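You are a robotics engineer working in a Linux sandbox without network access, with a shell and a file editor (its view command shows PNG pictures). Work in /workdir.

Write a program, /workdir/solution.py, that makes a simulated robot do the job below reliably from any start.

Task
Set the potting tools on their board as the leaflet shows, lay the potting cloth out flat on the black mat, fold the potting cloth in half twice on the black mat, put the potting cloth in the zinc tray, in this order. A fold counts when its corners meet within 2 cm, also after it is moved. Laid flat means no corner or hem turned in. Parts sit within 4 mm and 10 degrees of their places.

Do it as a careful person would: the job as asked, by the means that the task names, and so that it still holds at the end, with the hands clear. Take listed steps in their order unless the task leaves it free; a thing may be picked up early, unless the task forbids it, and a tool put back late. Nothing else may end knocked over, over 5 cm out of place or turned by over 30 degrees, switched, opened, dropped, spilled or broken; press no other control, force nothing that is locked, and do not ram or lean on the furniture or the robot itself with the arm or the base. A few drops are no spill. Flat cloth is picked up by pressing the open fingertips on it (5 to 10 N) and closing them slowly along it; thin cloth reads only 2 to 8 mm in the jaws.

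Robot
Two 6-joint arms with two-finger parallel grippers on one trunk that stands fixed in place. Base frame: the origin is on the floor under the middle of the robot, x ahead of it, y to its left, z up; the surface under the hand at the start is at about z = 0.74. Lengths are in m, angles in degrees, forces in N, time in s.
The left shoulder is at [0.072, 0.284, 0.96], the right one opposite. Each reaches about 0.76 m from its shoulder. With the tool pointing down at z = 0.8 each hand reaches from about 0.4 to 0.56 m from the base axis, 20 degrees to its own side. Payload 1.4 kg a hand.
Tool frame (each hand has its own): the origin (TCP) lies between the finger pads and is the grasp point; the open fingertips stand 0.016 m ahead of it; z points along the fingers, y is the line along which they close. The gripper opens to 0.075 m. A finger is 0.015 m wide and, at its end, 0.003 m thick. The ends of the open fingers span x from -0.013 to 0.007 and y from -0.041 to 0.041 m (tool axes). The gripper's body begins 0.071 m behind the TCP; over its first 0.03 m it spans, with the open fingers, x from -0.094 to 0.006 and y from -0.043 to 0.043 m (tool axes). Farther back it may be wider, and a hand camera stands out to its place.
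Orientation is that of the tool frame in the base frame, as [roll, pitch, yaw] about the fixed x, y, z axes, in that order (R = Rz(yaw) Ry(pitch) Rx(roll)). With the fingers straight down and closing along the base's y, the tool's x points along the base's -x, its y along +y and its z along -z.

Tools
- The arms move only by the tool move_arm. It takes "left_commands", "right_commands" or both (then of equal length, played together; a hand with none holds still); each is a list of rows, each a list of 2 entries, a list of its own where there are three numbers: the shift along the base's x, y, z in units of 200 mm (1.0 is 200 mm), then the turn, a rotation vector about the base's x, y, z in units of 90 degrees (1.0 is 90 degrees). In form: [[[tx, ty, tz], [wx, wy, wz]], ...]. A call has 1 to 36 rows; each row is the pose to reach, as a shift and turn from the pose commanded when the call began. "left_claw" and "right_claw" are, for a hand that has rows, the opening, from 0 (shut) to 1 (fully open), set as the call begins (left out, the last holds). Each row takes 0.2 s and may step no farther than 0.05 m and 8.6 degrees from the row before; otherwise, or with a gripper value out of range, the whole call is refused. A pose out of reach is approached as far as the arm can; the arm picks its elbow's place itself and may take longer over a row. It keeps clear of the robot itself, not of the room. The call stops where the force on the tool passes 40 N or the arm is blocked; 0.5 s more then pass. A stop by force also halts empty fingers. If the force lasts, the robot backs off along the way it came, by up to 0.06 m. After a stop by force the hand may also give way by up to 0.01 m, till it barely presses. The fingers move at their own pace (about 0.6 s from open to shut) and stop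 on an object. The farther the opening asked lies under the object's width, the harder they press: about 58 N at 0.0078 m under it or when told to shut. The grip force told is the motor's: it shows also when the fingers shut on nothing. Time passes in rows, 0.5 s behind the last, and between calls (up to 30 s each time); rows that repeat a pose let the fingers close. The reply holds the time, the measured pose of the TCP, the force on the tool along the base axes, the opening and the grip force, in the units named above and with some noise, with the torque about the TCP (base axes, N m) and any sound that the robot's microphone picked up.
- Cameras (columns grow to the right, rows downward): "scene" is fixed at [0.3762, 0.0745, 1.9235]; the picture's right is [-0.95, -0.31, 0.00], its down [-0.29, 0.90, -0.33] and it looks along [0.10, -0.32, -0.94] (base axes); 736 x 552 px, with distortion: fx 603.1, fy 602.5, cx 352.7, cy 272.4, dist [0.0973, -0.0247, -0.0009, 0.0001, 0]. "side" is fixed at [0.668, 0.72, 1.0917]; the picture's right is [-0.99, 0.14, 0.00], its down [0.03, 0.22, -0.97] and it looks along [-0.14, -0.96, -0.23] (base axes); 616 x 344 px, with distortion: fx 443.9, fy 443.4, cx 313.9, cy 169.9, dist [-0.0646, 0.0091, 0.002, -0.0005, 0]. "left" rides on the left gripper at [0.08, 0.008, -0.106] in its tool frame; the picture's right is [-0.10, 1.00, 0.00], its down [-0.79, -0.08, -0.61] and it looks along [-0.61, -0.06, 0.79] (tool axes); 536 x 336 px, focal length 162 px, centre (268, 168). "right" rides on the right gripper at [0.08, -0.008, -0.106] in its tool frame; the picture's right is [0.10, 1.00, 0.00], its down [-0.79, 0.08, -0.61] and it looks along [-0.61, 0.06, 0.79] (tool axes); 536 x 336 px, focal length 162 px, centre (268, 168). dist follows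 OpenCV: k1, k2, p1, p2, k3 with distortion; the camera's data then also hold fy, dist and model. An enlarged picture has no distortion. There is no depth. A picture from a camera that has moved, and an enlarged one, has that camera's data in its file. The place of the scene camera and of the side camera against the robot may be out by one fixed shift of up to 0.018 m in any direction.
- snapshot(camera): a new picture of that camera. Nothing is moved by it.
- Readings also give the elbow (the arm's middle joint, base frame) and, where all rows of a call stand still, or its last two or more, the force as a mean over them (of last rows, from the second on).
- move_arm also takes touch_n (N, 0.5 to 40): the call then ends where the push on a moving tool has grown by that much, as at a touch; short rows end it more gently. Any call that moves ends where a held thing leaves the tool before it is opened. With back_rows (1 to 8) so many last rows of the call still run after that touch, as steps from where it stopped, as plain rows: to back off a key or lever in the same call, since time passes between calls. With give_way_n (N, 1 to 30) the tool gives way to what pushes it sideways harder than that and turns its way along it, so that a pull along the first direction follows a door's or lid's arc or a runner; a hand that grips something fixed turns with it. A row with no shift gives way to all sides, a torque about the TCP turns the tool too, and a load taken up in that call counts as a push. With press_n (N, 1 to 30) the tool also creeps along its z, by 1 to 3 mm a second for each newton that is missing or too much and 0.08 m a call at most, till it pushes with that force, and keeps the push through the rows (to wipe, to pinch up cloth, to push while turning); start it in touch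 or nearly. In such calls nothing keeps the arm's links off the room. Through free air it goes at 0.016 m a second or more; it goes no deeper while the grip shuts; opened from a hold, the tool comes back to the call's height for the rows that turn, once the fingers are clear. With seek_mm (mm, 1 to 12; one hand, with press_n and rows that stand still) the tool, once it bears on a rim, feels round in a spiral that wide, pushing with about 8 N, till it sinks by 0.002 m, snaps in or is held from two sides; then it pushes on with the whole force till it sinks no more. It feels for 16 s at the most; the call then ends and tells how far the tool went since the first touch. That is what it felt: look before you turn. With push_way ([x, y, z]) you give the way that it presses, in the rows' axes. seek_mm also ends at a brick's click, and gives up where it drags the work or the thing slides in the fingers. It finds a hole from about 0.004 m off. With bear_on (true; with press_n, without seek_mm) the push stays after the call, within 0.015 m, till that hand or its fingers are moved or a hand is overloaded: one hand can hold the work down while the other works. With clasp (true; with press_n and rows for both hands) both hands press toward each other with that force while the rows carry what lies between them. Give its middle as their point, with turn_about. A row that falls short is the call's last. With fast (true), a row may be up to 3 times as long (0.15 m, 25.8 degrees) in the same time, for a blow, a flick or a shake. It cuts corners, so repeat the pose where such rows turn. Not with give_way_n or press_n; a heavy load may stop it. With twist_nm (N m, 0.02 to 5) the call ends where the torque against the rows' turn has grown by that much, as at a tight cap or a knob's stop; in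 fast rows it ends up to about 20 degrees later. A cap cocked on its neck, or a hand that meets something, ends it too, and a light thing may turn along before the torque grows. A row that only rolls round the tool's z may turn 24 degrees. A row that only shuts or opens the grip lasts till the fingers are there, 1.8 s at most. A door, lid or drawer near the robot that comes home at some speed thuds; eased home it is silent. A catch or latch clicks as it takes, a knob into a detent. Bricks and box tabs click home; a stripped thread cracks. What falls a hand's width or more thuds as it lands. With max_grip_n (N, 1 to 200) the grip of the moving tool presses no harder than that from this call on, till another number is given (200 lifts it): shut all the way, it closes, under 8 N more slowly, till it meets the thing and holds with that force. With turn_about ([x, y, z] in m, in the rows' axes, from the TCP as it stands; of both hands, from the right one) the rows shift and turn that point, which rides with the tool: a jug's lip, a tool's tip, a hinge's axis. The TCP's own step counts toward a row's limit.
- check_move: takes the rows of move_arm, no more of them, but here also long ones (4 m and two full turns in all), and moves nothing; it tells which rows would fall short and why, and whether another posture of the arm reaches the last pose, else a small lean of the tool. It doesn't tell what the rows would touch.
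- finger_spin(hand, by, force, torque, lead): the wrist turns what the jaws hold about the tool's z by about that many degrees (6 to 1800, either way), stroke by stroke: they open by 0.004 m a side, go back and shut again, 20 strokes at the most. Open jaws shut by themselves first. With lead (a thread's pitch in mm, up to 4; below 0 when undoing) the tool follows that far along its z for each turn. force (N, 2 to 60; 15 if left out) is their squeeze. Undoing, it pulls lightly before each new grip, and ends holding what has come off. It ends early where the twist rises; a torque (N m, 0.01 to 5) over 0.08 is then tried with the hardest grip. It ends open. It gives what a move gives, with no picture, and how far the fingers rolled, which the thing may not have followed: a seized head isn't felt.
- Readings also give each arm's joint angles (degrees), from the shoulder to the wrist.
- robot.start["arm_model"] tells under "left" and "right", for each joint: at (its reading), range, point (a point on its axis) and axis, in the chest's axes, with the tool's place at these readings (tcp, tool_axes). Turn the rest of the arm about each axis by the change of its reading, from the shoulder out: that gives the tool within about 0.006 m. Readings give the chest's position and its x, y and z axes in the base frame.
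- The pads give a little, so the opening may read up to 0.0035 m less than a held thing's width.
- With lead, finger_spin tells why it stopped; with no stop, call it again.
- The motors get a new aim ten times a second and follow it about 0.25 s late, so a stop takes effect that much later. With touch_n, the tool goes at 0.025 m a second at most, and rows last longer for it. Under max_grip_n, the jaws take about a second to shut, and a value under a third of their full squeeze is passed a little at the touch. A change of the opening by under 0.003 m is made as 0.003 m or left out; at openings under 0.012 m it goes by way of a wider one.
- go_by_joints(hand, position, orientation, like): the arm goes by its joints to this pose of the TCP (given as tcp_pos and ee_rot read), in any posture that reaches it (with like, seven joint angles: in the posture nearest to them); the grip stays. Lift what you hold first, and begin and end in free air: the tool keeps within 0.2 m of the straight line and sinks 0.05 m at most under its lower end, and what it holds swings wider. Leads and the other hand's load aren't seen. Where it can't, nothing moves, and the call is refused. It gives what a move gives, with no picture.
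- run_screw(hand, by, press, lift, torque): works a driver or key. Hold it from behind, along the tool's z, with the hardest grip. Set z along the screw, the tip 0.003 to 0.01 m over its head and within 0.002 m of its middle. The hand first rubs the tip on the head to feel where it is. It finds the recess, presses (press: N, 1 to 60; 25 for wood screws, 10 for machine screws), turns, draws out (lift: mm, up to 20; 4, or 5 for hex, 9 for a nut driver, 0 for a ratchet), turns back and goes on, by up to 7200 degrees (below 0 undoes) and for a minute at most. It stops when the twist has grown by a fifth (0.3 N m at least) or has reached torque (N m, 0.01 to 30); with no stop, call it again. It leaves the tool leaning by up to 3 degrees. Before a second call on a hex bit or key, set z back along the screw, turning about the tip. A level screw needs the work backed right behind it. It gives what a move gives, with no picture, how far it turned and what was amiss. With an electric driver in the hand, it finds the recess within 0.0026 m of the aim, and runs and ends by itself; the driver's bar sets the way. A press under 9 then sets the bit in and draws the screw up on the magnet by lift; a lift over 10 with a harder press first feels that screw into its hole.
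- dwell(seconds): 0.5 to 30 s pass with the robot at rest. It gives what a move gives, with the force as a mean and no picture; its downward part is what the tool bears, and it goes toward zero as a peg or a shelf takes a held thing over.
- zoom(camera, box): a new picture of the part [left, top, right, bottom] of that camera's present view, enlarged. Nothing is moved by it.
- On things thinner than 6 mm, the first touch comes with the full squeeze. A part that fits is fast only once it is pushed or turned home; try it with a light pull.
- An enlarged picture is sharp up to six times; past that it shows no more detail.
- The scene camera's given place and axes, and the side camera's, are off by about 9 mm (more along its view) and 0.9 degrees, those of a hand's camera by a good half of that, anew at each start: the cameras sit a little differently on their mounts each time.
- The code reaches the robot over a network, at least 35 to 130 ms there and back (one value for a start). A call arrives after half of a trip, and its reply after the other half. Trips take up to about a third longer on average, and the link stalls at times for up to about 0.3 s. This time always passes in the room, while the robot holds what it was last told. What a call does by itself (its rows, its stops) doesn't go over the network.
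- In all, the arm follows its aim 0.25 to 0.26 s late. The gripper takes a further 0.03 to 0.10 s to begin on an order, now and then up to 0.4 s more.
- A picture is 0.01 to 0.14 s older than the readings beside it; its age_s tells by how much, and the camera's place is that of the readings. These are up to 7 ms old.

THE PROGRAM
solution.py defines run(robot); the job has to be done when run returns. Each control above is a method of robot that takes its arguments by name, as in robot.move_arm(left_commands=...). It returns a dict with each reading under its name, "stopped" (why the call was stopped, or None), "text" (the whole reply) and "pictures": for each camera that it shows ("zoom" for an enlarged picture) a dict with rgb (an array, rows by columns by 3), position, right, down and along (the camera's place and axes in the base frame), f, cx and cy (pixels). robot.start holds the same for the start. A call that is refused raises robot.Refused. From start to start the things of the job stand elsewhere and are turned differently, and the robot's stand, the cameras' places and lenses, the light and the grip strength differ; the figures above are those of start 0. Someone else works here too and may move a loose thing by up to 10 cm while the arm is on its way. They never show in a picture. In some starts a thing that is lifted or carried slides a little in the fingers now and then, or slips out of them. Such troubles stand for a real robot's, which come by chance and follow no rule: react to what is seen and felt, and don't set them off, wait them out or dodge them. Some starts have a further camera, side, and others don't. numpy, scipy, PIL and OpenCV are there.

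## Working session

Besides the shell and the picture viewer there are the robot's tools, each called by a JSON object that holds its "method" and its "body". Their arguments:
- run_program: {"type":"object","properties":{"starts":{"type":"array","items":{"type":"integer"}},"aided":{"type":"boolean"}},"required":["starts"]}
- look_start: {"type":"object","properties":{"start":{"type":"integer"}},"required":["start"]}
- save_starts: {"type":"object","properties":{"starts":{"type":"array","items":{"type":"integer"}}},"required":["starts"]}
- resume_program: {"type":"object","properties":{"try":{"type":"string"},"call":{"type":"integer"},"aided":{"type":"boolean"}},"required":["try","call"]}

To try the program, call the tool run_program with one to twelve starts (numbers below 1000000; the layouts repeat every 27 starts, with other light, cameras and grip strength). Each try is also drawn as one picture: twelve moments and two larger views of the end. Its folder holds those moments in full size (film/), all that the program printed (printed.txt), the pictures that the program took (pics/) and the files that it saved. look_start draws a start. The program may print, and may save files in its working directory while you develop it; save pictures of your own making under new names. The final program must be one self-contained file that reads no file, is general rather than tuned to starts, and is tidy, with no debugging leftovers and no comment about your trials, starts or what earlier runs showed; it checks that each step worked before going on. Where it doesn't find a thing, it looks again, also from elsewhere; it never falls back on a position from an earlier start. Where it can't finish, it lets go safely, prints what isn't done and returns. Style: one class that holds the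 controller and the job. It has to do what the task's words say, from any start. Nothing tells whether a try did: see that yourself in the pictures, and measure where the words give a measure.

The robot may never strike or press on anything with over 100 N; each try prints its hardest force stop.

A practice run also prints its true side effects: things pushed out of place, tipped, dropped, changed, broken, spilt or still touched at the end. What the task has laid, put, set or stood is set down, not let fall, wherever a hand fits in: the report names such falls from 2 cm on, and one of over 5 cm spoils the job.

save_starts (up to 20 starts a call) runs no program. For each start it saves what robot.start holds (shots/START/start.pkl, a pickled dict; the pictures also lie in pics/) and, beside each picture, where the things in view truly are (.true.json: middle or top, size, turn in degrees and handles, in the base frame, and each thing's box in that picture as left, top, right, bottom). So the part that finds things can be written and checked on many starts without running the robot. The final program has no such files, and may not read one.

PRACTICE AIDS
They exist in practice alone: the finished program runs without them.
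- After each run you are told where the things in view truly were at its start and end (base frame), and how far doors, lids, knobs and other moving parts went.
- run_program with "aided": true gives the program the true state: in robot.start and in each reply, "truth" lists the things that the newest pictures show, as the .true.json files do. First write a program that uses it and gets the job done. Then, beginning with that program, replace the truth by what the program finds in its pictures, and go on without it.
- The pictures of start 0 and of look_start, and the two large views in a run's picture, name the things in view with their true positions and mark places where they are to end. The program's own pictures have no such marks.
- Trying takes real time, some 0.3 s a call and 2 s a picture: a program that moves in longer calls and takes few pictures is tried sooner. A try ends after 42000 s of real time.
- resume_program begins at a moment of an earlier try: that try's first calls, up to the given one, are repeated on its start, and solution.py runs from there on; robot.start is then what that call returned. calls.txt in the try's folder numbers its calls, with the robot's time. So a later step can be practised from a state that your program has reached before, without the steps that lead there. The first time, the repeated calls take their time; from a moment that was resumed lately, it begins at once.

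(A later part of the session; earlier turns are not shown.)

View /workdir/tmp/m.png

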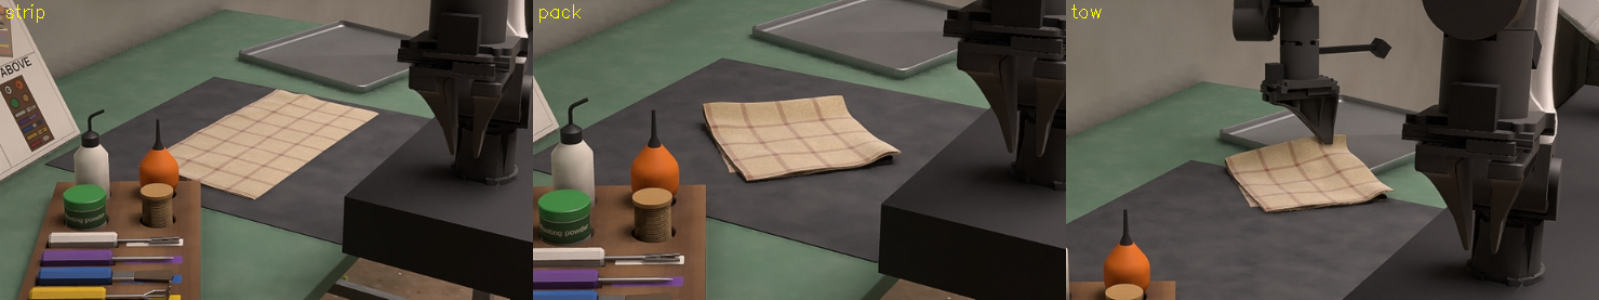

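```bash
cd /workdir && cat src/g_arms.py src/h_plan.py
```

```text
class PottingJob:
    """Drives the two arms through the whole job."""

    def __init__(self, robot):
        self.robot = robot
        self.reading = robot.start
        self.errors = {h: np.zeros(len(ERROR_SPREAD)) for h in HANDS}
        self.band = {h: np.tile(FRICTION_BAND, (2, 1)) for h in HANDS}
        self.aim = {h: self.motor_angles(h) for h in HANDS}
        self.sense = {h: np.zeros(6) for h in HANDS}
        self.aim_lost = dict.fromkeys(HANDS, True)
        self.gains = {name: colour_gain(p["rgb"]) for name, p in robot.start["pictures"].items()}
        self.scene, self.scene_pose = camera_of(robot.start["pictures"]["scene"]), None
        self.mat = self.board = self.tray = None
        self.poses, self.seated, self.decoys = {}, set(), []
        self.ground, self.heap, self.homes = None, [], {}

    # ------------------------------------------------------------ moving

    def motor_angles(self, hand):
        return solve_arm(hand, read_pose(self.reading, hand))[0]

    def where(self, hand):
        return true_pose(hand, self.errors[hand], self.motor_angles(hand), self.sense[hand])

    def gap(self, hand):
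        return self.reading[hand + "_finger_gap"]

    def angles_for(self, hand, T):
        """Motor angles that put the tool at these true poses, backlash aside, and their slack."""
        q, slack = solve_arm(hand, pose(p=-self.errors[hand][16:19]) @ T)
        q = q - joint_errors(self.errors[hand], q, 0.0)
        return q, np.minimum(slack + 0.07 * (slack > 0), np.minimum(q - JOINT_LOW, JOINT_HIGH - q).min(-1))

    def aims_along(self, hand, path):
        """Motor aims that lead each joint along a path through its friction band and backlash."""
        anchor, sense = self.motor_angles(hand), self.sense[hand].copy()
        play = self.errors[hand][6:12]
        lag = self.aim[hand] - anchor
        anchor = anchor + play * sense
        aims, senses = [], []
        for q in path:
            moving = np.abs(q - anchor) > 0.0015
            way = np.sign(q - anchor)
            band = np.where(way > 0, *self.band[hand]) * friction_load(q)
            stuck = np.clip(lag * way, band, 1.6 * band) if len(path) == 1 else band
            lag, sense, anchor = np.where(moving, way * stuck, lag), np.where(moving, way, sense), np.where(moving, q, anchor)
            aims.append(np.clip(anchor - play * sense + lag, JOINT_LOW, JOINT_HIGH))
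            senses.append(sense)
        return aims, senses

    def regain_aim(self, hand):
        """Aims the motors where they stand: a stop or a pressing move leaves their aim unknown."""
        self.aim[hand], self.aim_lost[hand] = self.motor_angles(hand), False
        try:
            self.reading = self.robot.go_by_joints(hand=hand, position=self.reading[hand + "_tcp_pos"], like=self.reading[hand + "_joint angles"],
                                                   orientation=self.reading[hand + "_ee_rot"])
        except self.robot.Refused:
            self.aim_lost[hand] = True

    def next_rows(self, goals, stretch):
        """Takes as many motor aims off the list as make one call; gives the rows and the last aims."""
        last = {h: self.aim[h] for h in goals[0]}
        origins = {h: tool_pose(h, q) for h, q in last.items()}
        rows, before = {h: [] for h in last}, {h: np.zeros((2, 3)) for h in last}
        for _ in range(36):
            for parts in itertools.count(1):
                aims = {h: q + (goals[0][h] - q) / parts for h, q in last.items()}
                row = {h: pose_change(origins[h], tool_pose(h, q)) for h, q in aims.items()}
                if all((np.linalg.norm(row[h] - before[h], axis=1) <= stretch * ROW_LIMITS).all() for h in last):
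                    break
            last, before = aims, row
            for h in last:
                rows[h].append((row[h] / ROW_UNITS[:, None]).tolist())
            if parts == 1:
                goals.pop(0)
            if not goals or max(norm(r[1]) for r in row.values()) > 2.4:
                break
        return rows, last

    def play(self, paths, claws=None, still=1, free=False, **options):
        """Runs joint paths of one or both hands together; returns why it was stopped, or None."""
        for h in paths:
            if self.aim_lost[h] and "press_n" not in options:
                self.regain_aim(h)
        plans = {h: self.aims_along(h, p) for h, p in paths.items()}
        goals = [{h: plans[h][0][min(i, len(p) - 1)] for h, p in paths.items()} for i in range(max(map(len, paths.values())) + still)]
        start, stopped = {h: self.motor_angles(h) for h in paths}, None
        while goals and not stopped:
            rows, aims = self.next_rows(goals, 3 if options.get("fast") else 1)
            call = {h + "_commands": r for h, r in rows.items()}
            call.update({h + "_claw": float(np.clip(gap / FULL_GAP, 0, 1)) for h, gap in (claws or {}).items()})
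            self.reading, claws = self.robot.move_arm(**call, **options), None
            self.aim.update(aims)
            stopped = self.reading["stopped"]
        for h in paths:
            q, sense = self.motor_angles(h), plans[h][1][-1]
            self.aim_lost[h] = bool(stopped or "press_n" in options or self.aim_lost[h])
            moved = np.abs(q - start[h]) > 0.003
            self.sense[h] = np.where(moved, np.sign(q - start[h]) if stopped else sense, self.sense[h])
            if free and still and not self.aim_lost[h]:
                self.learn_friction(h, [start[h], *paths[h]], sense)
        return stopped

    def learn_friction(self, hand, path, sense):
        """Follows how far each joint trails its aim, up and down, after it has moved slowly through free air."""
        q = self.motor_angles(hand)
        slow = ((q - path[0]) * sense > 0.006) & (np.abs(path[-1] - path[-2]) < 0.06)
        seen = np.clip((self.aim[hand] - q) * sense / friction_load(q), 0.2 * FRICTION_BAND, 2.2 * FRICTION_BAND)
        self.band[hand] += 0.25 * np.array([slow & (sense > 0), slow & (sense < 0)]) * (seen - self.band[hand])

    def line(self, hand, goal, step=0.04, start=None):
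        """Joint path of a straight move, one entry for each 0.2 s."""
        start = self.where(hand) if start is None else start
        count = math.ceil(max(norm(goal[:3, 3] - start[:3, 3]) / step, norm(turn_of(inverse(start) @ goal)) / 0.13, 1e-9))
        return list(self.angles_for(hand, np.array([blend(start, goal, (i + 1) / count) for i in range(count)]))[0])

    def swing(self, hand, goal, start=None):
        """Joint path with all joints turning evenly to these motor angles."""
        start = self.motor_angles(hand) if start is None else start
        poses = [tool_pose(hand, start + (goal - start) * s) for s in np.linspace(0, 1, 9)]
        steps = [inverse(A) @ B for A, B in zip(poses, poses[1:])]
        count = math.ceil(8 * max(max(norm(S[:3, 3]) / 0.045, norm(turn_of(S)) / 0.136) for S in steps) + 1e-9)
        return [start + (goal - start) * (i + 1) / count for i in range(count)]

    def settle(self, hand, goal, within=0.0012, tries=4):
        """Nudges the tool until it rests at a pose, its height less strictly."""
        for _ in range(tries):
            shift, twist = pose_change(self.where(hand), goal)
            if (norm(shift * [1, 1, 0.4]) < within and norm(twist) < 0.02) or self.play({hand: [self.angles_for(hand, goal)[0]]}):
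                break

    def set_jaws(self, hand, gap, rows=3, **options):
        return self.play({hand: [self.motor_angles(hand) + self.errors[hand][6:12] * self.sense[hand]]}, {hand: gap}, rows - 1, **options)

    # ------------------------------------------------------------ looking

    def picture(self, name, box=None):
        """A developed picture with the camera at its best known pose and the robot blanked out."""
        if box is None:
            cam = camera_of(self.robot.snapshot(camera=name)["pictures"][name])
            if self.gains.get(name) is None:
                self.gains[name] = colour_gain(cam.rgb)
        else:
            cam = camera_of(self.robot.zoom(camera=name, box=[int(round(b)) for b in box])["pictures"]["zoom"])
        if name in HANDS:
            cam.angles, cam.sense = solve_arm(name, cam.T @ inverse(MOUNT[name]))[0], self.sense[name].copy()
            cam.T = true_pose(name, self.errors[name], cam.angles, cam.sense) @ true_mount(name, self.errors[name])
        elif self.scene_pose is not None:
            cam.T = self.scene_pose
        gain = self.gains[name]
        return cover(develop(cam, np.ones(3) if gain is None else gain), self.robot_mask(cam, name))

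    def robot_mask(self, cam, name):
        mask = np.zeros(cam.rgb.shape[:2], np.uint8)
        paint_hull(mask, cam, box_corners(*PLATFORM))
        for hand in HANDS:
            T = cam.T @ inverse(true_mount(hand, self.errors[hand])) if hand == name else self.where(hand)
            for block in hand_blocks(self.gap(hand)):
                paint_hull(mask, cam, apply(T, block))
            if hand != name:
                joints = np.vstack([SHOULDER[hand] - 0.08 * UP, arm_joints(hand, self.motor_angles(hand))])
                for a, b in zip(joints, joints[1:]):
                    paint_hull(mask, cam, np.vstack([box_corners(a, 0.035), box_corners(b, 0.035)]))
        return cv2.dilate(mask, np.ones((5, 5), np.uint8))

    def survey(self):
        """Finds mat, board and tray in the scene camera and fits that camera's pose to them."""
        cam = self.picture("scene")
        mat, board = find_mat(cam)[0], find_board(cam)[0]

        def views(v):
            c, b = moved_camera(cam, nudged(cam.T, v)), slid(board, v[9:])
            return [(c, slid(mat, v[6:9]), MAT_EDGES, None), (c, b, lambda: board_edges(c, b), None)]

        fit = fit_outlines(views, [0.015] * 3 + [0.012] * 3 + [0.02, 0.02, 0.05] * 2, (8, 5, 3, 2))
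        self.scene_pose, self.mat, self.board = nudged(cam.T, fit.v), slid(mat, fit.v[6:9]), slid(board, fit.v[9:])
        self.tray = find_tray(moved_camera(cam, self.scene_pose))[0]
        return fit

    def sight_landmarks(self, hand, cam, reaches):
        """Fits the pose of a hand's camera to the mat and the board."""
        T = true_pose(hand, self.errors[hand], cam.angles, cam.sense) @ true_mount(hand, self.errors[hand])

        def views(v):
            c = moved_camera(cam, nudged(T, v))
            return [(c, self.mat, MAT_EDGES, None), (c, self.board, lambda: board_edges(c, self.board), None)]

        fit = fit_outlines(views, np.repeat([0.06, 0.02], 3), reaches)
        return NS(hand=hand, angles=cam.angles, sense=cam.sense, covariance=fit.covariance, from_mat=inverse(self.mat) @ nudged(T, fit.v))

    def calibration_poses(self, hand, count):
        """Well spread postures, high over the table, from which the hand camera sees the mat's edges."""
        rng = np.random.default_rng(0)
        rim = apply(self.mat, MAT_EDGES[0].points[::6])
        options = []
        for _ in range(1500):
            p = np.r_[self.mat[:2, 3] + rng.uniform(-0.42, 0.42, 2), rng.uniform(0.94, 1.02)]
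            out = heading(p - SHOULDER[hand])
            T = pose(hand_axes(out + rng.uniform(-1.6, 1.6), rng.uniform(0, 0.7), out + rng.uniform(-1.2, 1.2)), p)
            q, slack = solve_arm(hand, T)
            if slack < 0.1 or p[0] < 0.27 or SIDE[hand] * p[1] < -0.2 or abs(out) > 1.3 or not self.clear_of_leaflet(p, 0.14):
                continue
            v = apply(inverse(T @ MOUNT[hand]), rim)
            n = v[:, :2] / np.maximum(v[:, 2:], 1e-3)
            seen = (np.abs(n[:, 0]) < 1.6) & (np.abs(n[:, 1]) < 1.0) & ((n[:, 1] < -0.1) | (np.abs(n[:, 0]) > 0.8))
            options.append((seen.mean(), q))
        options = np.array([q for _, q in sorted(options, key=lambda o: -o[0])[:max(3 * count, len(options) // 2)]])
        chosen, scale = [options[0]], np.array([1.5, 1.5, 1.0, 1.0, 1.5, 0.6])
        while len(chosen) < count:
            chosen.append(options[np.min([np.linalg.norm((options - c) * scale, axis=1) for c in chosen], 0).argmax()])
        route = [min(chosen, key=lambda q: q[0])]
        while len(route) < count:
            route.append(min((q for q in chosen if not any(q is r for r in route)), key=lambda q: np.abs(q - route[-1]).max()))
        return route

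    def clear_of_leaflet(self, p, margin):
        return True if self.board is None else (apply(inverse(self.table_frame()), p)[0] < 0.27 - margin + 0.05)

    def table_frame(self):
        """The mat's pose turned so that its x points from the robot toward the back of the table."""
        across = unit(self.board[:2, 3] - self.tray[:2, 3])
        yaw = heading(self.mat[:, 0])
        yaw += round(wrap(heading(across) - math.pi / 2 - yaw) / (math.pi / 2)) * math.pi / 2
        return flat_pose(*self.mat[:3, 3], yaw)

    def fit_arms(self, sightings, tips):
        """Fits both arms' errors and the place of the surveyed table to the hand cameras' poses and fingertip pixels."""
        size = len(ERROR_SPREAD)
        spread = np.r_[ERROR_SPREAD, ERROR_SPREAD, 0.025, 0.025, 0.02]
        noise = np.diag([0.004 ** 2] * 3 + [0.001 ** 2] * 3)
        whiten = [np.linalg.inv(np.linalg.cholesky(s.covariance + noise)) for s in sightings]

        def misses(w):
            errors, mat = dict(zip(HANDS, (w * spread)[:-3].reshape(2, size))), slid(self.mat, (w * spread)[-3:])
            mounts = {h: true_mount(h, errors[h]) for h in HANDS}
            out = [(project(NS(T=mounts[h], **HAND_LENS), TIP_CORNERS) - tips[h]).ravel() / 0.3 for h in HANDS]
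            for s, W in zip(sightings, whiten):
                model = true_pose(s.hand, errors[s.hand], s.angles, s.sense) @ mounts[s.hand]
                out.append(W @ pose_change(mat @ s.from_mat, model)[::-1].ravel())
            return np.concatenate([w] + [miss / (1 + miss @ miss / 40) ** 0.35 for miss in out])

        start = np.r_[self.errors["left"], self.errors["right"], 0, 0, 0] / spread
        result = optimize.least_squares(misses, start, method="lm", xtol=1e-4, ftol=1e-4)
        v = result.x * spread
        move = slid(self.mat, v[-3:]) @ inverse(self.mat)
        self.errors = dict(zip(HANDS, v[:-3].reshape(2, size)))
        self.scene_pose, self.mat, self.board, self.tray = (move @ T for T in (self.scene_pose, self.mat, self.board, self.tray))
        self.tip_miss = result.fun[len(spread):len(spread) + 8] * 0.3  # DEV
        return np.linalg.norm(result.fun[len(spread) + 8:].reshape(-1, 6), axis=1)

    def calibrate(self):
        """Each hand looks at the table from several postures; that gives its arm's errors and the scene camera's."""
        views = {hand: [] for hand in HANDS}
        for hand in HANDS:
            for q in self.calibration_poses(hand, 9):
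                self.play({hand: self.swing(hand, q)}, still=4, free=True)
                views[hand].append(self.picture(hand))
            self.park([hand])
            self.gains[hand] = np.median([g for g in (colour_gain(cam.rgb) for cam in views[hand]) if g is not None], 0)
            for cam in views[hand]:
                cover(develop(cam, self.gains[hand]), cam.covered)
        tips = {hand: fingertip_pixels(hand, views[hand]) for hand in HANDS}
        for reaches in ((30, 20, 12, 7, 4, 2), (8, 4, 2)):
            sightings = [self.sight_landmarks(hand, cam, reaches) for hand in HANDS for cam in views[hand]]
            misses = self.fit_arms(sightings, tips)
        self.sightings = sightings  # DEV
        return misses

    # ------------------------------------------------------------ keeping clear

    def solids(self, skip=()):
        found = {"platform": [solid(pose(p=PLATFORM[0]), PLATFORM[1])]}
        found["table"] = [solid(pose(p=[0, 0, TABLE_Z - 0.1]), (3, 3, 0.1))]
        found.update(self.furniture(), **self.item_solids(), heap=self.heap)
        return [s for name, parts in found.items() if name not in skip for s in parts]

    def furniture(self):
        F = self.table_frame()
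        rim = [solid(self.tray @ pose(p=[*(TRAY_HALF * side), 0]), (*np.where(side, 0.002, TRAY_HALF), TRAY_RIM))
               for side in ((1, 0), (-1, 0), (0, 1), (0, -1))]
        return {"board": [solid(shifted(self.board, -UP * 0.02), (*BOARD_HALF, 0.02))], "tray": rim,
                "leaflet": [solid(F @ pose(turn([0, 0.55, 0]), [0.38, 0.335, 0.1]), (0.06, 0.25, 0.17))],
                "wall": [solid(F @ pose(p=[0.97, 0, 0]), (0.5, 3, 3))]}

    def item_solids(self):
        return {item.name: [solid(self.poses[item.name] @ s.T, s.half, s.radius) for s in item.solids] for item in KIT if item.name in self.poses}

    def clearance(self, hand, T, q, gap, skip=(), load=None):
        """Least distance of an arm, at true tool poses T with angles q, from the things round it and the other arm."""
        balls = hand_balls(gap) if load is None else np.vstack([hand_balls(gap), load])
        centres, solids = placed(T, balls[:, :3]), self.solids(skip)
        links, link_radii = arm_balls(hand, q)
        least = np.minimum(least_distance(solids, centres, balls[:, 3]), least_distance(solids, links, link_radii))
        if OTHER[hand] not in skip:
            other = OTHER[hand]
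            theirs = hand_balls(self.gap(other))[::3]
            others, other_radii = arm_balls(other, self.motor_angles(other))
            others = np.vstack([others, apply(self.where(other), theirs[:, :3]), SHOULDER[other], SHOULDER[other] - 0.06 * UP])
            other_radii = np.r_[other_radii, theirs[:, 3] + 0.01, 0.06, 0.06]
            mine, radii = np.concatenate([centres[:, ::3], links], 1), np.r_[balls[::3, 3] + 0.01, link_radii]
            for centre, radius in zip(others, other_radii):
                least = np.minimum(least, (np.linalg.norm(mine - centre, axis=2) - radii).min(1) - radius)
        foot = solid(pose(p=SHOULDER[hand] - 0.05 * UP), (0, 0, 0.1), 0.055)
        return np.minimum(least, least_distance([foot], centres, balls[:, 3]))

    def pose_quality(self, hand, T, gap, skip=(), load=None):
        """Joint slack and clearance for true tool poses; poses out of reach get no clearance."""
        q, slack = self.angles_for(hand, T)
        room, ok = np.full(len(T), -1.0), slack > 0.02
        if ok.any():
            room[ok] = self.clearance(hand, T[ok], q[ok], gap, skip, load)
        return slack, room

    def way_to(self, hand, goal, gap=0.0, load=None, skip=()):
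        """Joint path to these motor angles, by way of a raised posture where the direct way is not clear."""
        start, width = self.motor_angles(hand), max(gap, self.gap(hand))

        def room(route):
            q = np.concatenate([np.linspace(a, b, int(np.abs(b - a).max() / 0.04) + 2) for a, b in zip(route, route[1:])])
            T = np.array([true_pose(hand, self.errors[hand], x, 0.0) for x in q])
            clear = self.clearance(hand, T, q, width, skip, load)
            from_start, to_goal = (np.linalg.norm(T[:, :3, 3] - T[i, :3, 3], axis=1) for i in (0, -1))
            wanted = np.minimum(0.03, np.minimum(clear[0] - 0.004 + 0.1 * from_start, clear[-1] - 0.004 + 0.1 * to_goal))
            return (clear - wanted).min()

        def raised(q, by):
            return np.clip(q - by * np.array([0, 1.0, 0.2, -0.8, 0, 0]), JOINT_LOW + 0.05, JOINT_HIGH - 0.05)

        def folded(q):
            return np.r_[q[0], PARKED[1:4] - [0.25, 0, 0.25], PARKED[4], q[5]]

        routes = [[start, goal]] + [[start, raised((start + goal) / 2, by), goal] for by in (0.2, 0.45)]
        routes += [[start, raised(start, by), raised(goal, by), goal] for by in (0.2, 0.45)]
        routes += [[start, raised(start, 0.25), folded(start), folded(goal), raised(goal, 0.25), goal]]
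        route = next((r for r in routes if room(r) >= 0), None) or max(routes, key=room)
        return [q for a, b in zip(route, route[1:]) for q in self.swing(hand, b, a)]

    def travel(self, hand, T, gap=None, load=None, skip=(), **options):
        """Takes an arm clear of everything to a tool pose, setting its opening on the way."""
        path = self.way_to(hand, self.angles_for(hand, T)[0], gap or 0.0, load, skip)
        return self.play({hand: path}, None if gap is None else {hand: gap}, free=True, **options)

    def park(self, hands=HANDS):
        """Folds arms out to their sides, clear of the table and of the scene camera's view."""
        hands = [h for h in hands if np.abs(self.motor_angles(h) - PARKED).max() > 0.1]
        if hands:
            self.play({h: self.way_to(h, PARKED) if self.mat is not None else self.swing(h, PARKED) for h in hands}, free=True)

    def arms_apart(self, poses, gap=0.01):
        """Least distance between the two arms at these tool poses (n x 4 x 4 for each)."""
        balls, sets = hand_balls(gap)[::2], []
        for h in HANDS:
            links, radii = arm_balls(h, self.angles_for(h, poses[h])[0])
            sets.append(np.concatenate([placed(poses[h], balls[:, :3]), links], 1))
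        radii, (a, b) = np.r_[balls[:, 3] + 0.004, radii], sets
        squares = (a ** 2).sum(2)[:, :, None] + (b ** 2).sum(2)[:, None] - 2 * a @ b.transpose(0, 2, 1)
        return (np.sqrt(np.maximum(squares, 0)) - radii[:, None] - radii).min((1, 2))

    def tip(self, hand):
        return apply(self.where(hand), FINGERTIP)

    def plan_carry(self, hand, points, start, wishes, hinge=None, others=None):
        """Tool poses, near the wished axes, that lead the fingertips from a start pose through points; and their cost.

        A hinge is the tool axis that lies along a held crease; others are the other hand's poses at the same times."""
        last, body = self.angles_for(hand, start)[0][None], hand_balls(0.01)
        body, turns = body[body[:, 2] < -0.005], NEAR_TURNS if hinge is None else hinge_turns(hinge)
        totals, layers = np.zeros(1), []
        for i, (p, wish) in enumerate(zip(points, wishes)):
            if hinge is None:
                T = tip_poses(np.concatenate([wish @ turns, turn([0, 0, heading(p - SHOULDER[hand])]) @ STANCES]), p)
                cost = 0.7 * (2 - T[:, :3, 1] @ wish[:, 1] - T[:, :3, 2] @ wish[:, 2])
            else:
                T = tip_poses(wish @ turns, p)
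                cost = 6 * (1 - T[:, :3, :3] @ hinge @ (wish @ hinge)) + (6 if i == len(points) - 1 else 0.5) * (1 - T[:, :3, 2] @ wish[:, 2])
            q, slack = self.angles_for(hand, T)
            cost += 3 * np.maximum(0.2 - slack, 0)
            best = np.argsort(cost + 100 * (slack < 0.04))[:min(250, (slack >= 0.04).sum())]
            if not len(best):
                return None, math.inf
            T, q = T[best], q[best]
            room = self.clearance(hand, T, q, 0.01, skip=("table", OTHER[hand]))
            room = np.minimum(room, (placed(T, body[:, :3])[..., 2] - body[:, 3]).min(1) - MAT_Z + 0.018)
            cost = cost[best] + 60 * np.maximum(0.028 - room, 0) + 50 * (room < 0.008)
            if others is not None:
                cost += crowding(self.arms_apart({hand: T, OTHER[hand]: others[i][None]})) / 2
            steps = totals + 3 * (((q[:, None] - last) * [1, 1, 1, 1, 1, 0.6]) ** 2).sum(2)
            layers.append((T, steps.argmin(1)))
            totals, last = steps.min(1) + cost, q
        k, poses = totals.argmin(), []
        for T, back in layers[::-1]:
            poses.insert(0, T[k])
            k = back[k]
        return poses, float(totals.min())

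    def follow(self, plans, step=0.03, **options):
        """Leads one or both hands through their poses in step with each other."""
        last, paths = {h: self.where(h) for h in plans}, {h: [] for h in plans}
        for goals in zip(*plans.values()):
            goals = dict(zip(plans, goals))
            count = max(len(self.line(h, goals[h], step, last[h])) for h in plans)
            for h in plans:
                between = [blend(last[h], goals[h], (i + 1) / count) for i in range(count)]
                tips = np.linspace(apply(last[h], FINGERTIP), apply(goals[h], FINGERTIP), count + 1)[1:]
                paths[h] += list(self.angles_for(h, tip_poses(np.array(between)[:, :3, :3], tips))[0])
            last = goals
        return self.play(paths, **{"free": True, **options})

    def plan_routes(self, starts, routes, axes=None, creased=False):
        """Plans the fingertips' polylines from start poses; axes are the wished tool axes at their corners."""
        plans, costs, tasks = {}, {}, {}
        points, at = waypoints([[apply(starts[h], FINGERTIP), *routes[h]] for h in routes], 0.06)
        for h, p in zip(routes, points):
            marks = [pose(R) for R in [starts[h][:3, :3], *(axes[h] if axes else [starts[h][:3, :3]] * len(routes[h]))]]
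            wishes = [blend(marks[math.ceil(s) - 1], marks[math.ceil(s)], s - math.ceil(s) + 1)[:3, :3] for s in at]
            tasks[h] = (h, p, starts[h], wishes, unit(np.cross(starts[h][:3, 1], UP)) @ starts[h][:3, :3] if creased else None)
            plans[h], costs[h] = self.plan_carry(*tasks[h])
            if costs[h] >= 50:
                return plans, costs[h]
        if len(plans) == 2 and crowding(self.arms_apart({h: np.array(plans[h]) for h in HANDS})).any():
            for h in (*HANDS, HANDS[0]):
                plans[h], costs[h] = self.plan_carry(*tasks[h], plans[OTHER[h]])
        return plans, sum(costs.values())

    def carry(self, routes, axes=None, step=0.03, **options):
        """Leads the fingertips of one or both hands along polylines; returns False if there is no clear way."""
        plans, cost = self.plan_routes({h: self.where(h) for h in routes}, routes, axes)
        if cost < 50:
            self.follow(plans, step, **options)
        return cost < 50

    def passable(self, plans):
        """Whether the robot itself finds the hands' way through these poses clear of its body and of its other arm."""
        rows = {}
        for h, poses in plans.items():
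            origin = tool_pose(h, self.aim[h])
            goals = [tool_pose(h, q) for q in self.angles_for(h, np.array(poses))[0]]
            rows[h + "_commands"] = [(pose_change(origin, T) / ROW_UNITS[:, None]).tolist() for T in goals[:36]]
        try:
            text = self.robot.check_move(**rows)["text"]
        except self.robot.Refused:
            return True
        if "short" in text: log('   impassable', text[:300])  # DEV
        return not any(float(metres) > 0.004 for metres in re.findall(r"short by ([0-9.]+) m", text))
```

```bash
cd /workdir && head -3 runs/040_start1/calls.txt | cut -c1-150; tail -2 runs/040_start1/calls.txt | cut -c1-150; cat > exp/q3.py <<'EOF'
L=HALF_SIDE
ROUTES={'A':[(-L-.045,L+.035),(-L-.03,L-.02),(-L+.02,L-.04),(-.025,.025),(0,.005)],
 'C':[(-.24,.2),(-.22,.18),(-.14,.15),(-.105,.129),(-.065,.094),(-.02,.035),(0,.005)],
 'D':[(-.27,.2),(-.25,.18),(-.15,.15),(-.11,.125),(-.07,.09),(-.025,.035),(0,.005)],
 'E':[(-.22,.2),(-.2,.175),(-.135,.15),(-.1,.129),(-.06,.094),(-.017,.035),(0,.005)]}
def run(robot):
    j=restore(robot)
    guarded(body,j);times(j)
def body(j):
    v,st=j.arrange_strip(j.closed);p=j.second_folds(v,st)[0];g=p.grip;poses=g.poses
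    def rel(tag):
        j.robot.snapshot(camera='left');C=true_corners(j)+np.r_[offset(j),0];m=(j.tip('left')+j.tip('right'))/2
        log('  ',tag,'z %d'%((m[2]-MAT_Z)*1e3),[[int((c-m)[:2]@p.way*1e3),int((c-m)[:2]@g.u*1e3),int((c[2]-.742)*1e3)] for c in C],'MAX %d'%max(misfit(j).values()))
    for h,T in poses.items(): j.travel(h,shifted(T,.06*UP),FOLD_GAP,still=2)
    shifts={h:j.cloth_shift(h,v,apply(T,FINGERTIP)[:2]) for h,T in poses.items()}
    j.pinch({h:shifted(T,lift_to(shifts[h],0.)) for h,T in poses.items()},FOLD_GAP,.012,.003);rel('pinched')
    end=p.middle+p.way*(HALF_SIDE/2-RIDGE)
    def go(route,step=.03,**o):
        R={h:np.array(route)+lift_to(SIDE[h]*g.reach*g.u,0.) for h in HANDS}
        plans,c=j.plan_routes({h:j.where(h) for h in HANDS},R,{h:[poses[h][:3,:3]]*len(route) for h in HANDS},creased=True)
        if c<50: j.follow(plans,step,free=False,**o)
        else: log('no plan',c)
    first=True
    for name,stepwise in [('A',1),('A',0),('C',1),('C',0),('D',0),('E',0),('A',0),('C',0),('D',0),('E',0),('C',0)]:
        lay=[np.r_[end+s*p.way,MAT_Z+z] for s,z in ROUTES[name]];log('ROUTE',name)
        up=lift_to(g.middle if first else p.middle,MAT_Z+L+.035)
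        if stepwise:
            go([up]);rel('up')
            if first: sidepic(j,'hang',up-.1*UP,.12);frame(j.picture('left').rgb,'l');frame(j.picture('right').rgb,'r')
            for k,x in enumerate(lay):
                go([x]);rel(str(k))
                if first and k in(1,2): sidepic(j,'lay%d'%k,x-.1*UP,.12)
        else: go([up,*lay]);rel('laid')
        first=False
    j.release_crease(HANDS);v=folded_view(j,'fold2');j.way=p.way;j.closed=st.facing;checkpoint(j,'fold2');stage_tow(j,v)
EOF
./mk.sh clib ilib plib q3
```

```text
1 0.8 s go_by_joints
2 1.7 s go_by_joints
3 5.9 s move_arm
822 1364.8 s snapshot
823 1365.0 s zoom
```

{"method": "resume_program", "body": {"try": "040_start1", "call": 754, "aided": true}}

```text
start 1: the program ran to its end; ended at 1473 s after 135 calls; force stops 0; side effects: none; picture: runs/041_start1/film.png
truly, at the start (base frame, m): tool board middle [0.442, 0.427, 0.751], turned -147.0 degrees; red mini spade middle [0.462, -0.362, 0.753], turned -13.0 degrees; yellow mini rake middle [0.497, -0.204, 0.754], turned -13.0 degrees; blue mini brush middle [0.448, -0.414, 0.753], turned -13.0 degrees; purple mini dibber middle [0.484, -0.256, 0.753], turned -13.0 degrees; white mini fork middle [0.474, -0.309, 0.753], turned -13.0 degrees; squeeze bottle middle [0.593, -0.374, 0.807], turned -103.0 degrees; air blower middle [0.576, -0.446, 0.8], turned -103.0 degrees; sealed powder tub middle [0.609, -0.302, 0.767], turned -103.0 degrees; twine spool middle [0.625, -0.23, 0.769], turned -103.0 degrees; potting cloth middle [0.44, 0.089, 0.764], its own corners [[0.339, 0.162, 0.743], [0.428, 0.092, 0.743], [0.546, 0.012, 0.743], [0.366, 0.131, 0.77]], 20% lying open; black mat top [0.436, 0.1, 0.742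], turned -90.0 degrees; kit tray top [0.518, -0.319, 0.744], turned -103.0 degrees; zinc tray middle [0.518, -0.319, 0.748], turned -103.0 degrees
truly, at the end (base frame, m): tool board middle [0.406, 0.495, 0.751], turned -148.0 degrees; red mini spade middle [0.332, 0.625, 0.763], turned -148.0 degrees; yellow mini rake middle [0.355, 0.591, 0.765], turned -148.0 degrees; blue mini brush middle [0.375, 0.557, 0.764], turned -148.0 degrees; purple mini dibber middle [0.396, 0.527, 0.764], turned -148.0 degrees; white mini fork middle [0.415, 0.489, 0.764], turned -148.0 degrees; squeeze bottle middle [0.514, 0.404, 0.813], turned -146.0 degrees; air blower middle [0.444, 0.359, 0.806], turned -146.0 degrees; sealed powder tub middle [0.478, 0.462, 0.773], turned -147.0 degrees; twine spool middle [0.407, 0.416, 0.774], turned -146.0 degrees; potting cloth middle [0.503, -0.352, 0.748], its own corners [[0.444, -0.241, 0.748], [0.468, -0.237, 0.745], [0.448, -0.239, 0.745], [0.443, -0.242, 0.745]], 27% lying open; black mat top [0.436, 0.1, 0.742], turned -90.0 degrees; kit tray top [0.505, -0.358, 0.744], turned -103.0 degrees
```

```bash
cd /workdir; grep -v "board share\|tray score" runs/041_start1/dev.txt | cut -c1-260
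```

```text
restored /workdir/runs/040_start1/ck_754.pkl 0.0006572595368400385
STRIP 000_strip share 0.514 flaw 2 [380, 190, 380, 191] [1, 2, 2, 1] 2 facing -131 here 1.5/1.2 best 0.9/0.8 swing 29 by [-0.014 -0.04 ] {'03': [-1, -3, -1], '12': [-2, 1, -2]}
   stroke left [-47. -77.   0.] 19 [[1, 0, 5], [1, 0, 5], [-42, -69, 6]]
STRIP 001_strip share 0.513 flaw 2 [380, 189, 380, 190] [2, 1, 2, 1] 2 facing -115 here 0.9/0.7 best 0.8/0.8 swing 20 by [ 0.005 -0.034] {'03': [0, -2, -1], '12': [-2, 0, -1]}
   shift left [-3.4  1.4] 0.99 known 0.68
   shift right [1.6 0.4] 0.99 known 0.83
   pinch left lean 24 0.006 [[2, -1, 7], [1, 0, 4], [1, 0, 5]]
   pinch right lean 24 0.0035 [[1, 3, 6], [1, 0, 5], [0, 0, 5]]
   pinched z 17 [[-168, 88, 2], [162, 92, 4], [163, 91, 2], [-167, 86, 1]] MAX 3
ROUTE A
   up z 225 [[-9, 90, 50], [21, 97, 60], [3, 90, 50], [1, 88, 50]] MAX 33
   0 z 224 [[4, 94, 52], [31, 101, 61], [24, 94, 50], [16, 93, 50]] MAX 29
   1 z 168 [[-32, 93, 2], [14, 96, 4], [-6, 89, 3], [-16, 87, 1]] MAX 48
   2 z 149 [[-64, 94, 2], [-31, 99, 1], [-54, 87, 1], [-62, 88, 1]] MAX 34
   3 z 25 [[-165, 91, 3], [-138, 100, 1], [-158, 87, 1], [-164, 89, 1]] MAX 28
   4 z 10 [[-166, 97, 3], [-136, 108, 1], [-158, 97, 1], [-165, 96, 1]] MAX 32
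ROUTE A
   laid z 9 [[-167, 97, 2], [-139, 107, 1], [-157, 100, 1], [-165, 97, 1]] MAX 29
ROUTE C
   up z 225 [[-10, 89, 53], [11, 98, 64], [3, 94, 52], [0, 90, 52]] MAX 26
   0 z 201 [[7, 94, 29], [28, 102, 41], [20, 99, 28], [17, 95, 27]] MAX 25
   1 z 181 [[-16, 89, 5], [5, 97, 14], [-4, 93, 4], [-6, 90, 3]] MAX 25
   2 z 149 [[-64, 96, 2], [-30, 101, 1], [-56, 96, 1], [-60, 93, 1]] MAX 34
   3 z 129 [[-90, 96, 2], [-60, 102, 1], [-83, 96, 1], [-87, 93, 1]] MAX 31
   4 z 92 [[-126, 94, 3], [-98, 101, 1], [-119, 95, 1], [-123, 92, 1]] MAX 30
   5 z 34 [[-161, 90, 2], [-134, 100, 1], [-155, 92, 1], [-158, 89, 1]] MAX 29
   6 z 9 [[-166, 98, 3], [-138, 107, 1], [-159, 100, 1], [-163, 97, 1]] MAX 29
ROUTE C
   laid z 8 [[-165, 98, 3], [-138, 107, 1], [-160, 101, 1], [-164, 97, 1]] MAX 28
ROUTE D
   laid z 9 [[-166, 97, 3], [-140, 104, 1], [-161, 100, 1], [-165, 95, 1]] MAX 26
ROUTE E
   laid z 9 [[-167, 97, 2], [-139, 105, 1], [-160, 99, 1], [-165, 94, 1]] MAX 29
ROUTE A
   laid z 9 [[-166, 98, 2], [-139, 106, 1], [-159, 102, 1], [-164, 97, 1]] MAX 28
ROUTE C
   laid z 8 [[-166, 97, 2], [-140, 104, 1], [-161, 99, 1], [-165, 96, 1]] MAX 26
ROUTE D
   laid z 9 [[-165, 97, 3], [-140, 105, 1], [-160, 101, 1], [-164, 97, 1]] MAX 26
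ROUTE E
   laid z 9 [[-165, 99, 3], [-138, 106, 1], [-161, 101, 1], [-164, 96, 1]] MAX 29
ROUTE C
   laid z 9 [[-167, 95, 3], [-142, 102, 1], [-164, 97, 1], [-167, 93, 1]] MAX 27
FOLD 004_fold2 share 0.258 {'01': [26, -5, -2], '02': [4, 0, -2], '03': [-1, -2, -2], '12': [-22, 5, 0], '13': [-27, 3, 0], '23': [-5, -2, 0]} top 0.762 t 1420 n 853
CHECKPOINT fold2 call 854 clock 1422.5
   tow 0.19687389096219304 right size [0.188 0.193 0.192 0.188]
   tow grip 0.005
   laid {'01': [25, -7, -2], '02': [4, 0, -2], '03': [-1, -2, -2], '12': [-21, 7, 0], '13': [-26, 5, 0], '23': [-5, -2, 0]}
   laid {'01': [25, -2, -3], '02': [5, 1, -3], '03': [0, -1, -3], '12': [-20, 3, 0], '13': [-25, 1, 0], '23': [-5, -2, 0]}
TRAYED 005_tray share 0.263 margin 7 {'01': [24, -2, -3], '02': [4, 1, -3], '03': [-1, -1, -3], '12': [-20, 3, 0], '13': [-25, 1, 0], '23': [-5, -2, 0]} t 1452 n 874
   stroke right [-16.   7.   0.] 15 [[0, -1, 2], [0, -1, 0], [-13, 4, 1]]
TRAYED 006_tray share 0.263 margin 32 {'01': [24, 4, -3], '02': [4, 2, -3], '03': [-1, -1, -3], '12': [-20, -2, 0], '13': [-25, -5, 0], '23': [-5, -3, 0]} t 1472 n 887
IN TRAY True
real {'snapshot': 35, 'zoom': 10, 'go_by_joints': 14, 'move_arm': 524, 'move_armP': 43, 'dwell': 1} cpu 14
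```

```bash
cd /workdir && python -c "
import cv2,numpy as np
I=[cv2.imread('runs/041_start1/f_%03d.png'%k) for k in range(5)]
print([i.shape for i in I])
I=[cv2.resize(i,(640,380),interpolation=cv2.INTER_CUBIC) for i in I]
cv2.imwrite('tmp/m.png',np.vstack([np.hstack([I[0],I[2]]),np.hstack(I[3:5])]))"; grep -n "ROUND\|pinch\|SMOOTH\|lay way" runs/035_start1/dev.txt | cut -c1-200 | head -40
```

```text
[(277, 493, 3), (336, 536, 3), (336, 536, 3), (277, 493, 3), (277, 493, 3)]
315:ROUND 000_round share 0.19 {'left': '0.5', 'right': '1.0'} open 0.20 tshort [327, 263, 233, 159] z [1, 1, 1, 28] t 880 n 544
317:   pinch right lean 20 0.0022 [[-3, -2, 5], [-5, -3, 2], [-8, -1, 2]]
319:   pinch left lean 0 0.0015 [[-1, -1, 7], [-2, -1, 6], [5, -7, 6]]
322:   lay way -180 cost 0.10 10.1 drag 0.07 len 0.40 [array([0.224, 0.16 ]), array([ 0.224, -0.022])]
325:ROUND 001_round share 0.45 {'left': '0.8', 'right': '0.9'} open 0.50 tshort [28, 236, 137, 164] z [1, 1, 1, 14] t 946 n 580
327:   pinch right lean 0 0.0018 [[2, 0, 4], [1, -1, 0], [0, -1, 0]]
329:   pinch left lean 20 0.0024 [[0, -7, 9], [0, -8, 8], [0, -11, 8]]
332:   lay way -10 cost 0.06 7.3 drag 0.07 len 0.27 [array([0.618, 0.332]), array([ 0.535, -0.141])]
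335:ROUND 002_round share 0.51 {'left': '0.6', 'right': '1.0'} open 0.50 tshort [58, 29, 29, 3] z [1, 9, 1, 2] t 1014 n 619
337:   pinch right lean 12 0.0024 [[0, 1, 6], [-1, 0, 4], [3, 3, 4]]
339:   pinch left lean 20 0.002 [[-1, -1, 1], [-2, 0, -1], [-1, 0, -2]]
342:   lay way -180 cost 0.05 8.1 drag 0.07 len 0.35 [array([0.247, 0.224]), array([ 0.247, -0.066])]
345:SMOOTH 003_smooth share 0.907 flaw 56 astray 59 [12, 3, 3, 3] [4, 0, 12, 7] [18, -3, 56, 13] [28, 31] open 0.91 tshort [60, 2, 3, 32] z [1, 1, 1, 3] t 1079
349:SMOOTH 004_smooth share 0.984 flaw 11 astray 23 [1, 3, 3, 3] [4, 0, 4, 2] [7, -2, 8, 11] [5, 13] open 0.98 tshort [12, 2, 7, 12] z [1, 1, 1, 3] t 1102
353:SMOOTH 005_smooth share 1.003 flaw 9 astray 23 [2, 2, 3, 3] [0, 0, 2, 2] [1, -4, 4, 9] [6, 1] open 1.00 tshort [7, -1, 1, 10] z [1, 1, 1, 3] t 1124
357:SMOOTH 006_smooth share 1.001 flaw 5 astray 17 [2, 3, 2, 3] [3, 0, 2, 2] [4, -3, 5, 5] [2, 6] open 0.99 tshort [8, 2, 5, 6] z [1, 1, 1, 3] t 1144
363:   pinch left lean 12 0.0025 [[-1, 0, 5], [-2, 0, 3], [-2, 0, 3]]
364:   pinch right lean 0 0.0025 [[0, 0, 3], [0, 0, 1], [-2, 0, 1]]
379:   pinch left lean 0 0.0029 [[1, 1, 4], [0, 0, 2], [-1, 1, 2]]
380:   pinch right lean 40 0.0034 [[5, 5, 9], [6, 7, 7], [10, 9, 7]]
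388:   pinch right lean 16 0.005 [[1, 0, 7], [0, -1, 4], [2, 0, 5]]
396:   pinch right lean 8 0.0041 [[2, -1, 6], [2, -1, 4], [-1, -3, 4]]
404:   pinch right lean 24 0.0027 [[1, 0, 9], [0, 0, 6], [2, -1, 7]]
```

View /workdir/tmp/m.png

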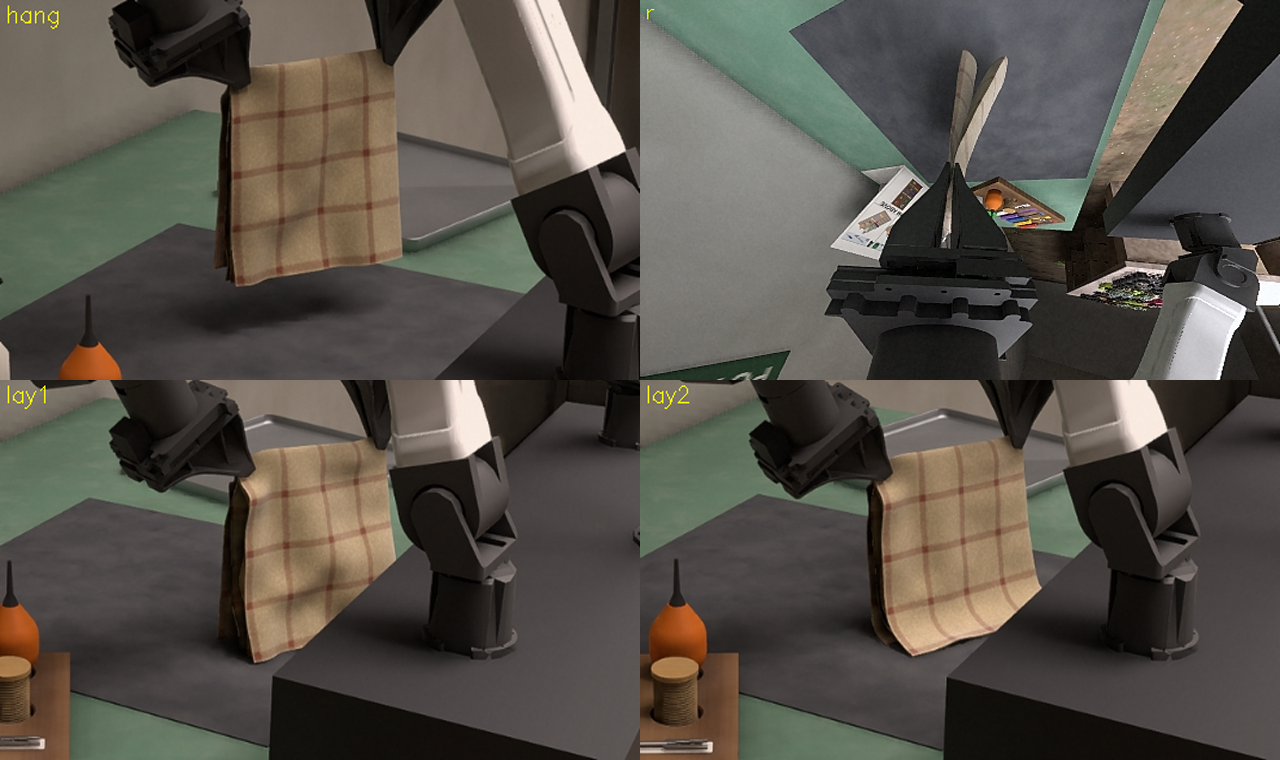

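```bash
cd /workdir && python -c "
import cv2,numpy as np,pickle
a=cv2.imread('runs/041_start1/f_001.png')[0:200,150:390]
b=cv2.imread('runs/041_start1/f_000.png')[140:230,140:248]
d=pickle.load(open('runs/041_start1/v_004_fold2.pkl','rb'));c=cv2.imdecode(d['rgb'],1)[::-1,:,::-1]
I=[cv2.resize(i,(int(i.shape[1]*480/i.shape[0]),480),interpolation=cv2.INTER_CUBIC) for i in (a,b,c)]
cv2.imwrite('tmp/m.png',np.hstack(I))"
```

```text
(no output)
```

View /workdir/tmp/m.png

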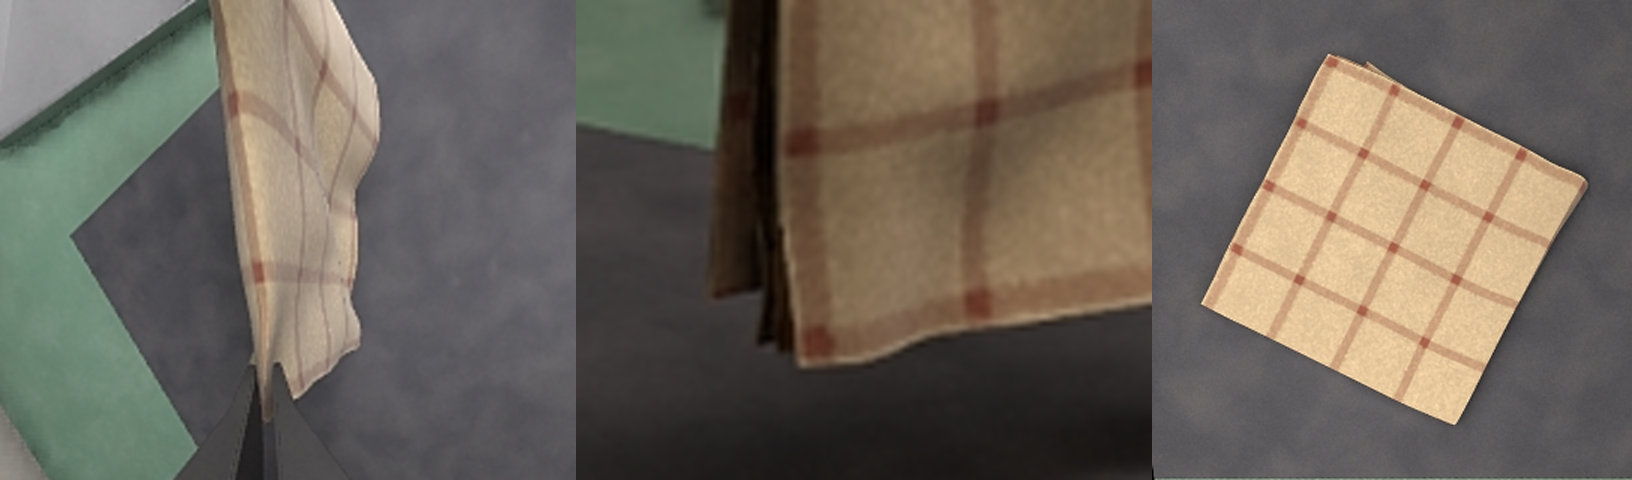

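```bash
cd /workdir && cat > exp/q3.py <<'EOF'
L=HALF_SIDE
ROUTES={'A':[(-L-.045,L+.035),(-L-.03,L-.02),(-L+.02,L-.04),(-.025,.025),(0,.005)],
 'C':[(-.24,.2),(-.22,.18),(-.18,.165),(-.14,.15),(-.105,.129),(-.065,.094),(-.02,.035),(0,.005)]}
def run(robot):
    j=restore(robot)
    guarded(body,j);times(j)
def body(j):
    v,st=j.arrange_strip(j.closed);p=j.second_folds(v,st)[0];g=p.grip;poses=g.poses;S=NS(way=p.way,u=g.u,R=np.eye(3))
    def rel(tag):
        j.robot.snapshot(camera='left');C=true_corners(j)+np.r_[offset(j),0];m=(j.tip('left')+j.tip('right'))/2
        log('  ',tag,'z %d'%((m[2]-MAT_Z)*1e3),[[int((c-m)[:2]@S.way*1e3),int((c-m)[:2]@S.u*1e3),int((c[2]-.742)*1e3)] for c in C],'MAX %d'%max(misfit(j).values()))
    for h,T in poses.items(): j.travel(h,shifted(T,.06*UP),FOLD_GAP,still=2)
    shifts={h:j.cloth_shift(h,v,apply(T,FINGERTIP)[:2]) for h,T in poses.items()}
    j.pinch({h:shifted(T,lift_to(shifts[h],0.)) for h,T in poses.items()},FOLD_GAP,.012,.003);rel('pinched')
    cam=camera_of(j.robot.snapshot(camera='side')['pictures']['side']);log('cam',cam.T[:3,3])
    def pic(label,x,half): frame(j.picture('side',box_round(cam,box_corners(x,half),0)).rgb,label)
    def go(route,step=.03,**o):
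        R={h:np.array(route)+lift_to(SIDE[h]*g.reach*S.u,0.) for h in HANDS}
        plans,c=j.plan_routes({h:j.where(h) for h in HANDS},R,{h:[S.R@poses[h][:3,:3]]*len(route) for h in HANDS},creased=True)
        if c<50: j.follow(plans,step,free=False,**o)
        else: log('no plan',c)
    for z in (.06,.1,.13,.16,.19,.22): go([lift_to(g.middle,MAT_Z+z)]);rel('lift')
    mid=np.array([.42,.03]);sw=wrap(heading(cam.T[:2,3]-mid)-heading(g.u));log('swing',sw)
    for k in (1,2,3):
        S.R=turn(sw*k/3*UP);S.u=rot(g.u,sw*k/3);S.way=rot(p.way,sw*k/3);go([lift_to(g.middle+(mid-g.middle)*k/3,MAT_Z+.22)])
    for name,sg,stepwise in [('C',1,1),('C',-1,1),('C',1,0),('C',-1,0)]:
        end=mid+sg*S.way*.08;lay=[np.r_[end+s*sg*S.way,MAT_Z+z] for s,z in ROUTES[name]];log('ROUTE',name,sg)
        up=lift_to(mid,MAT_Z+.22)
        if stepwise:
            go([up]);rel('up');pic('hang',j.tip('left')-.09*UP,.07)
            for k,x in enumerate(lay):
                go([x]);rel(str(k))
                if k in(2,3,4,5,7): pic('lay%d'%k,(j.tip('left')+2*true_corners(j)[0])/3,.055)
        else: go([up,*lay]);rel('laid')
    j.release_crease(HANDS);v=folded_view(j,'fold2')
EOF
./mk.sh clib ilib plib q3
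```

```text
(no output)
```

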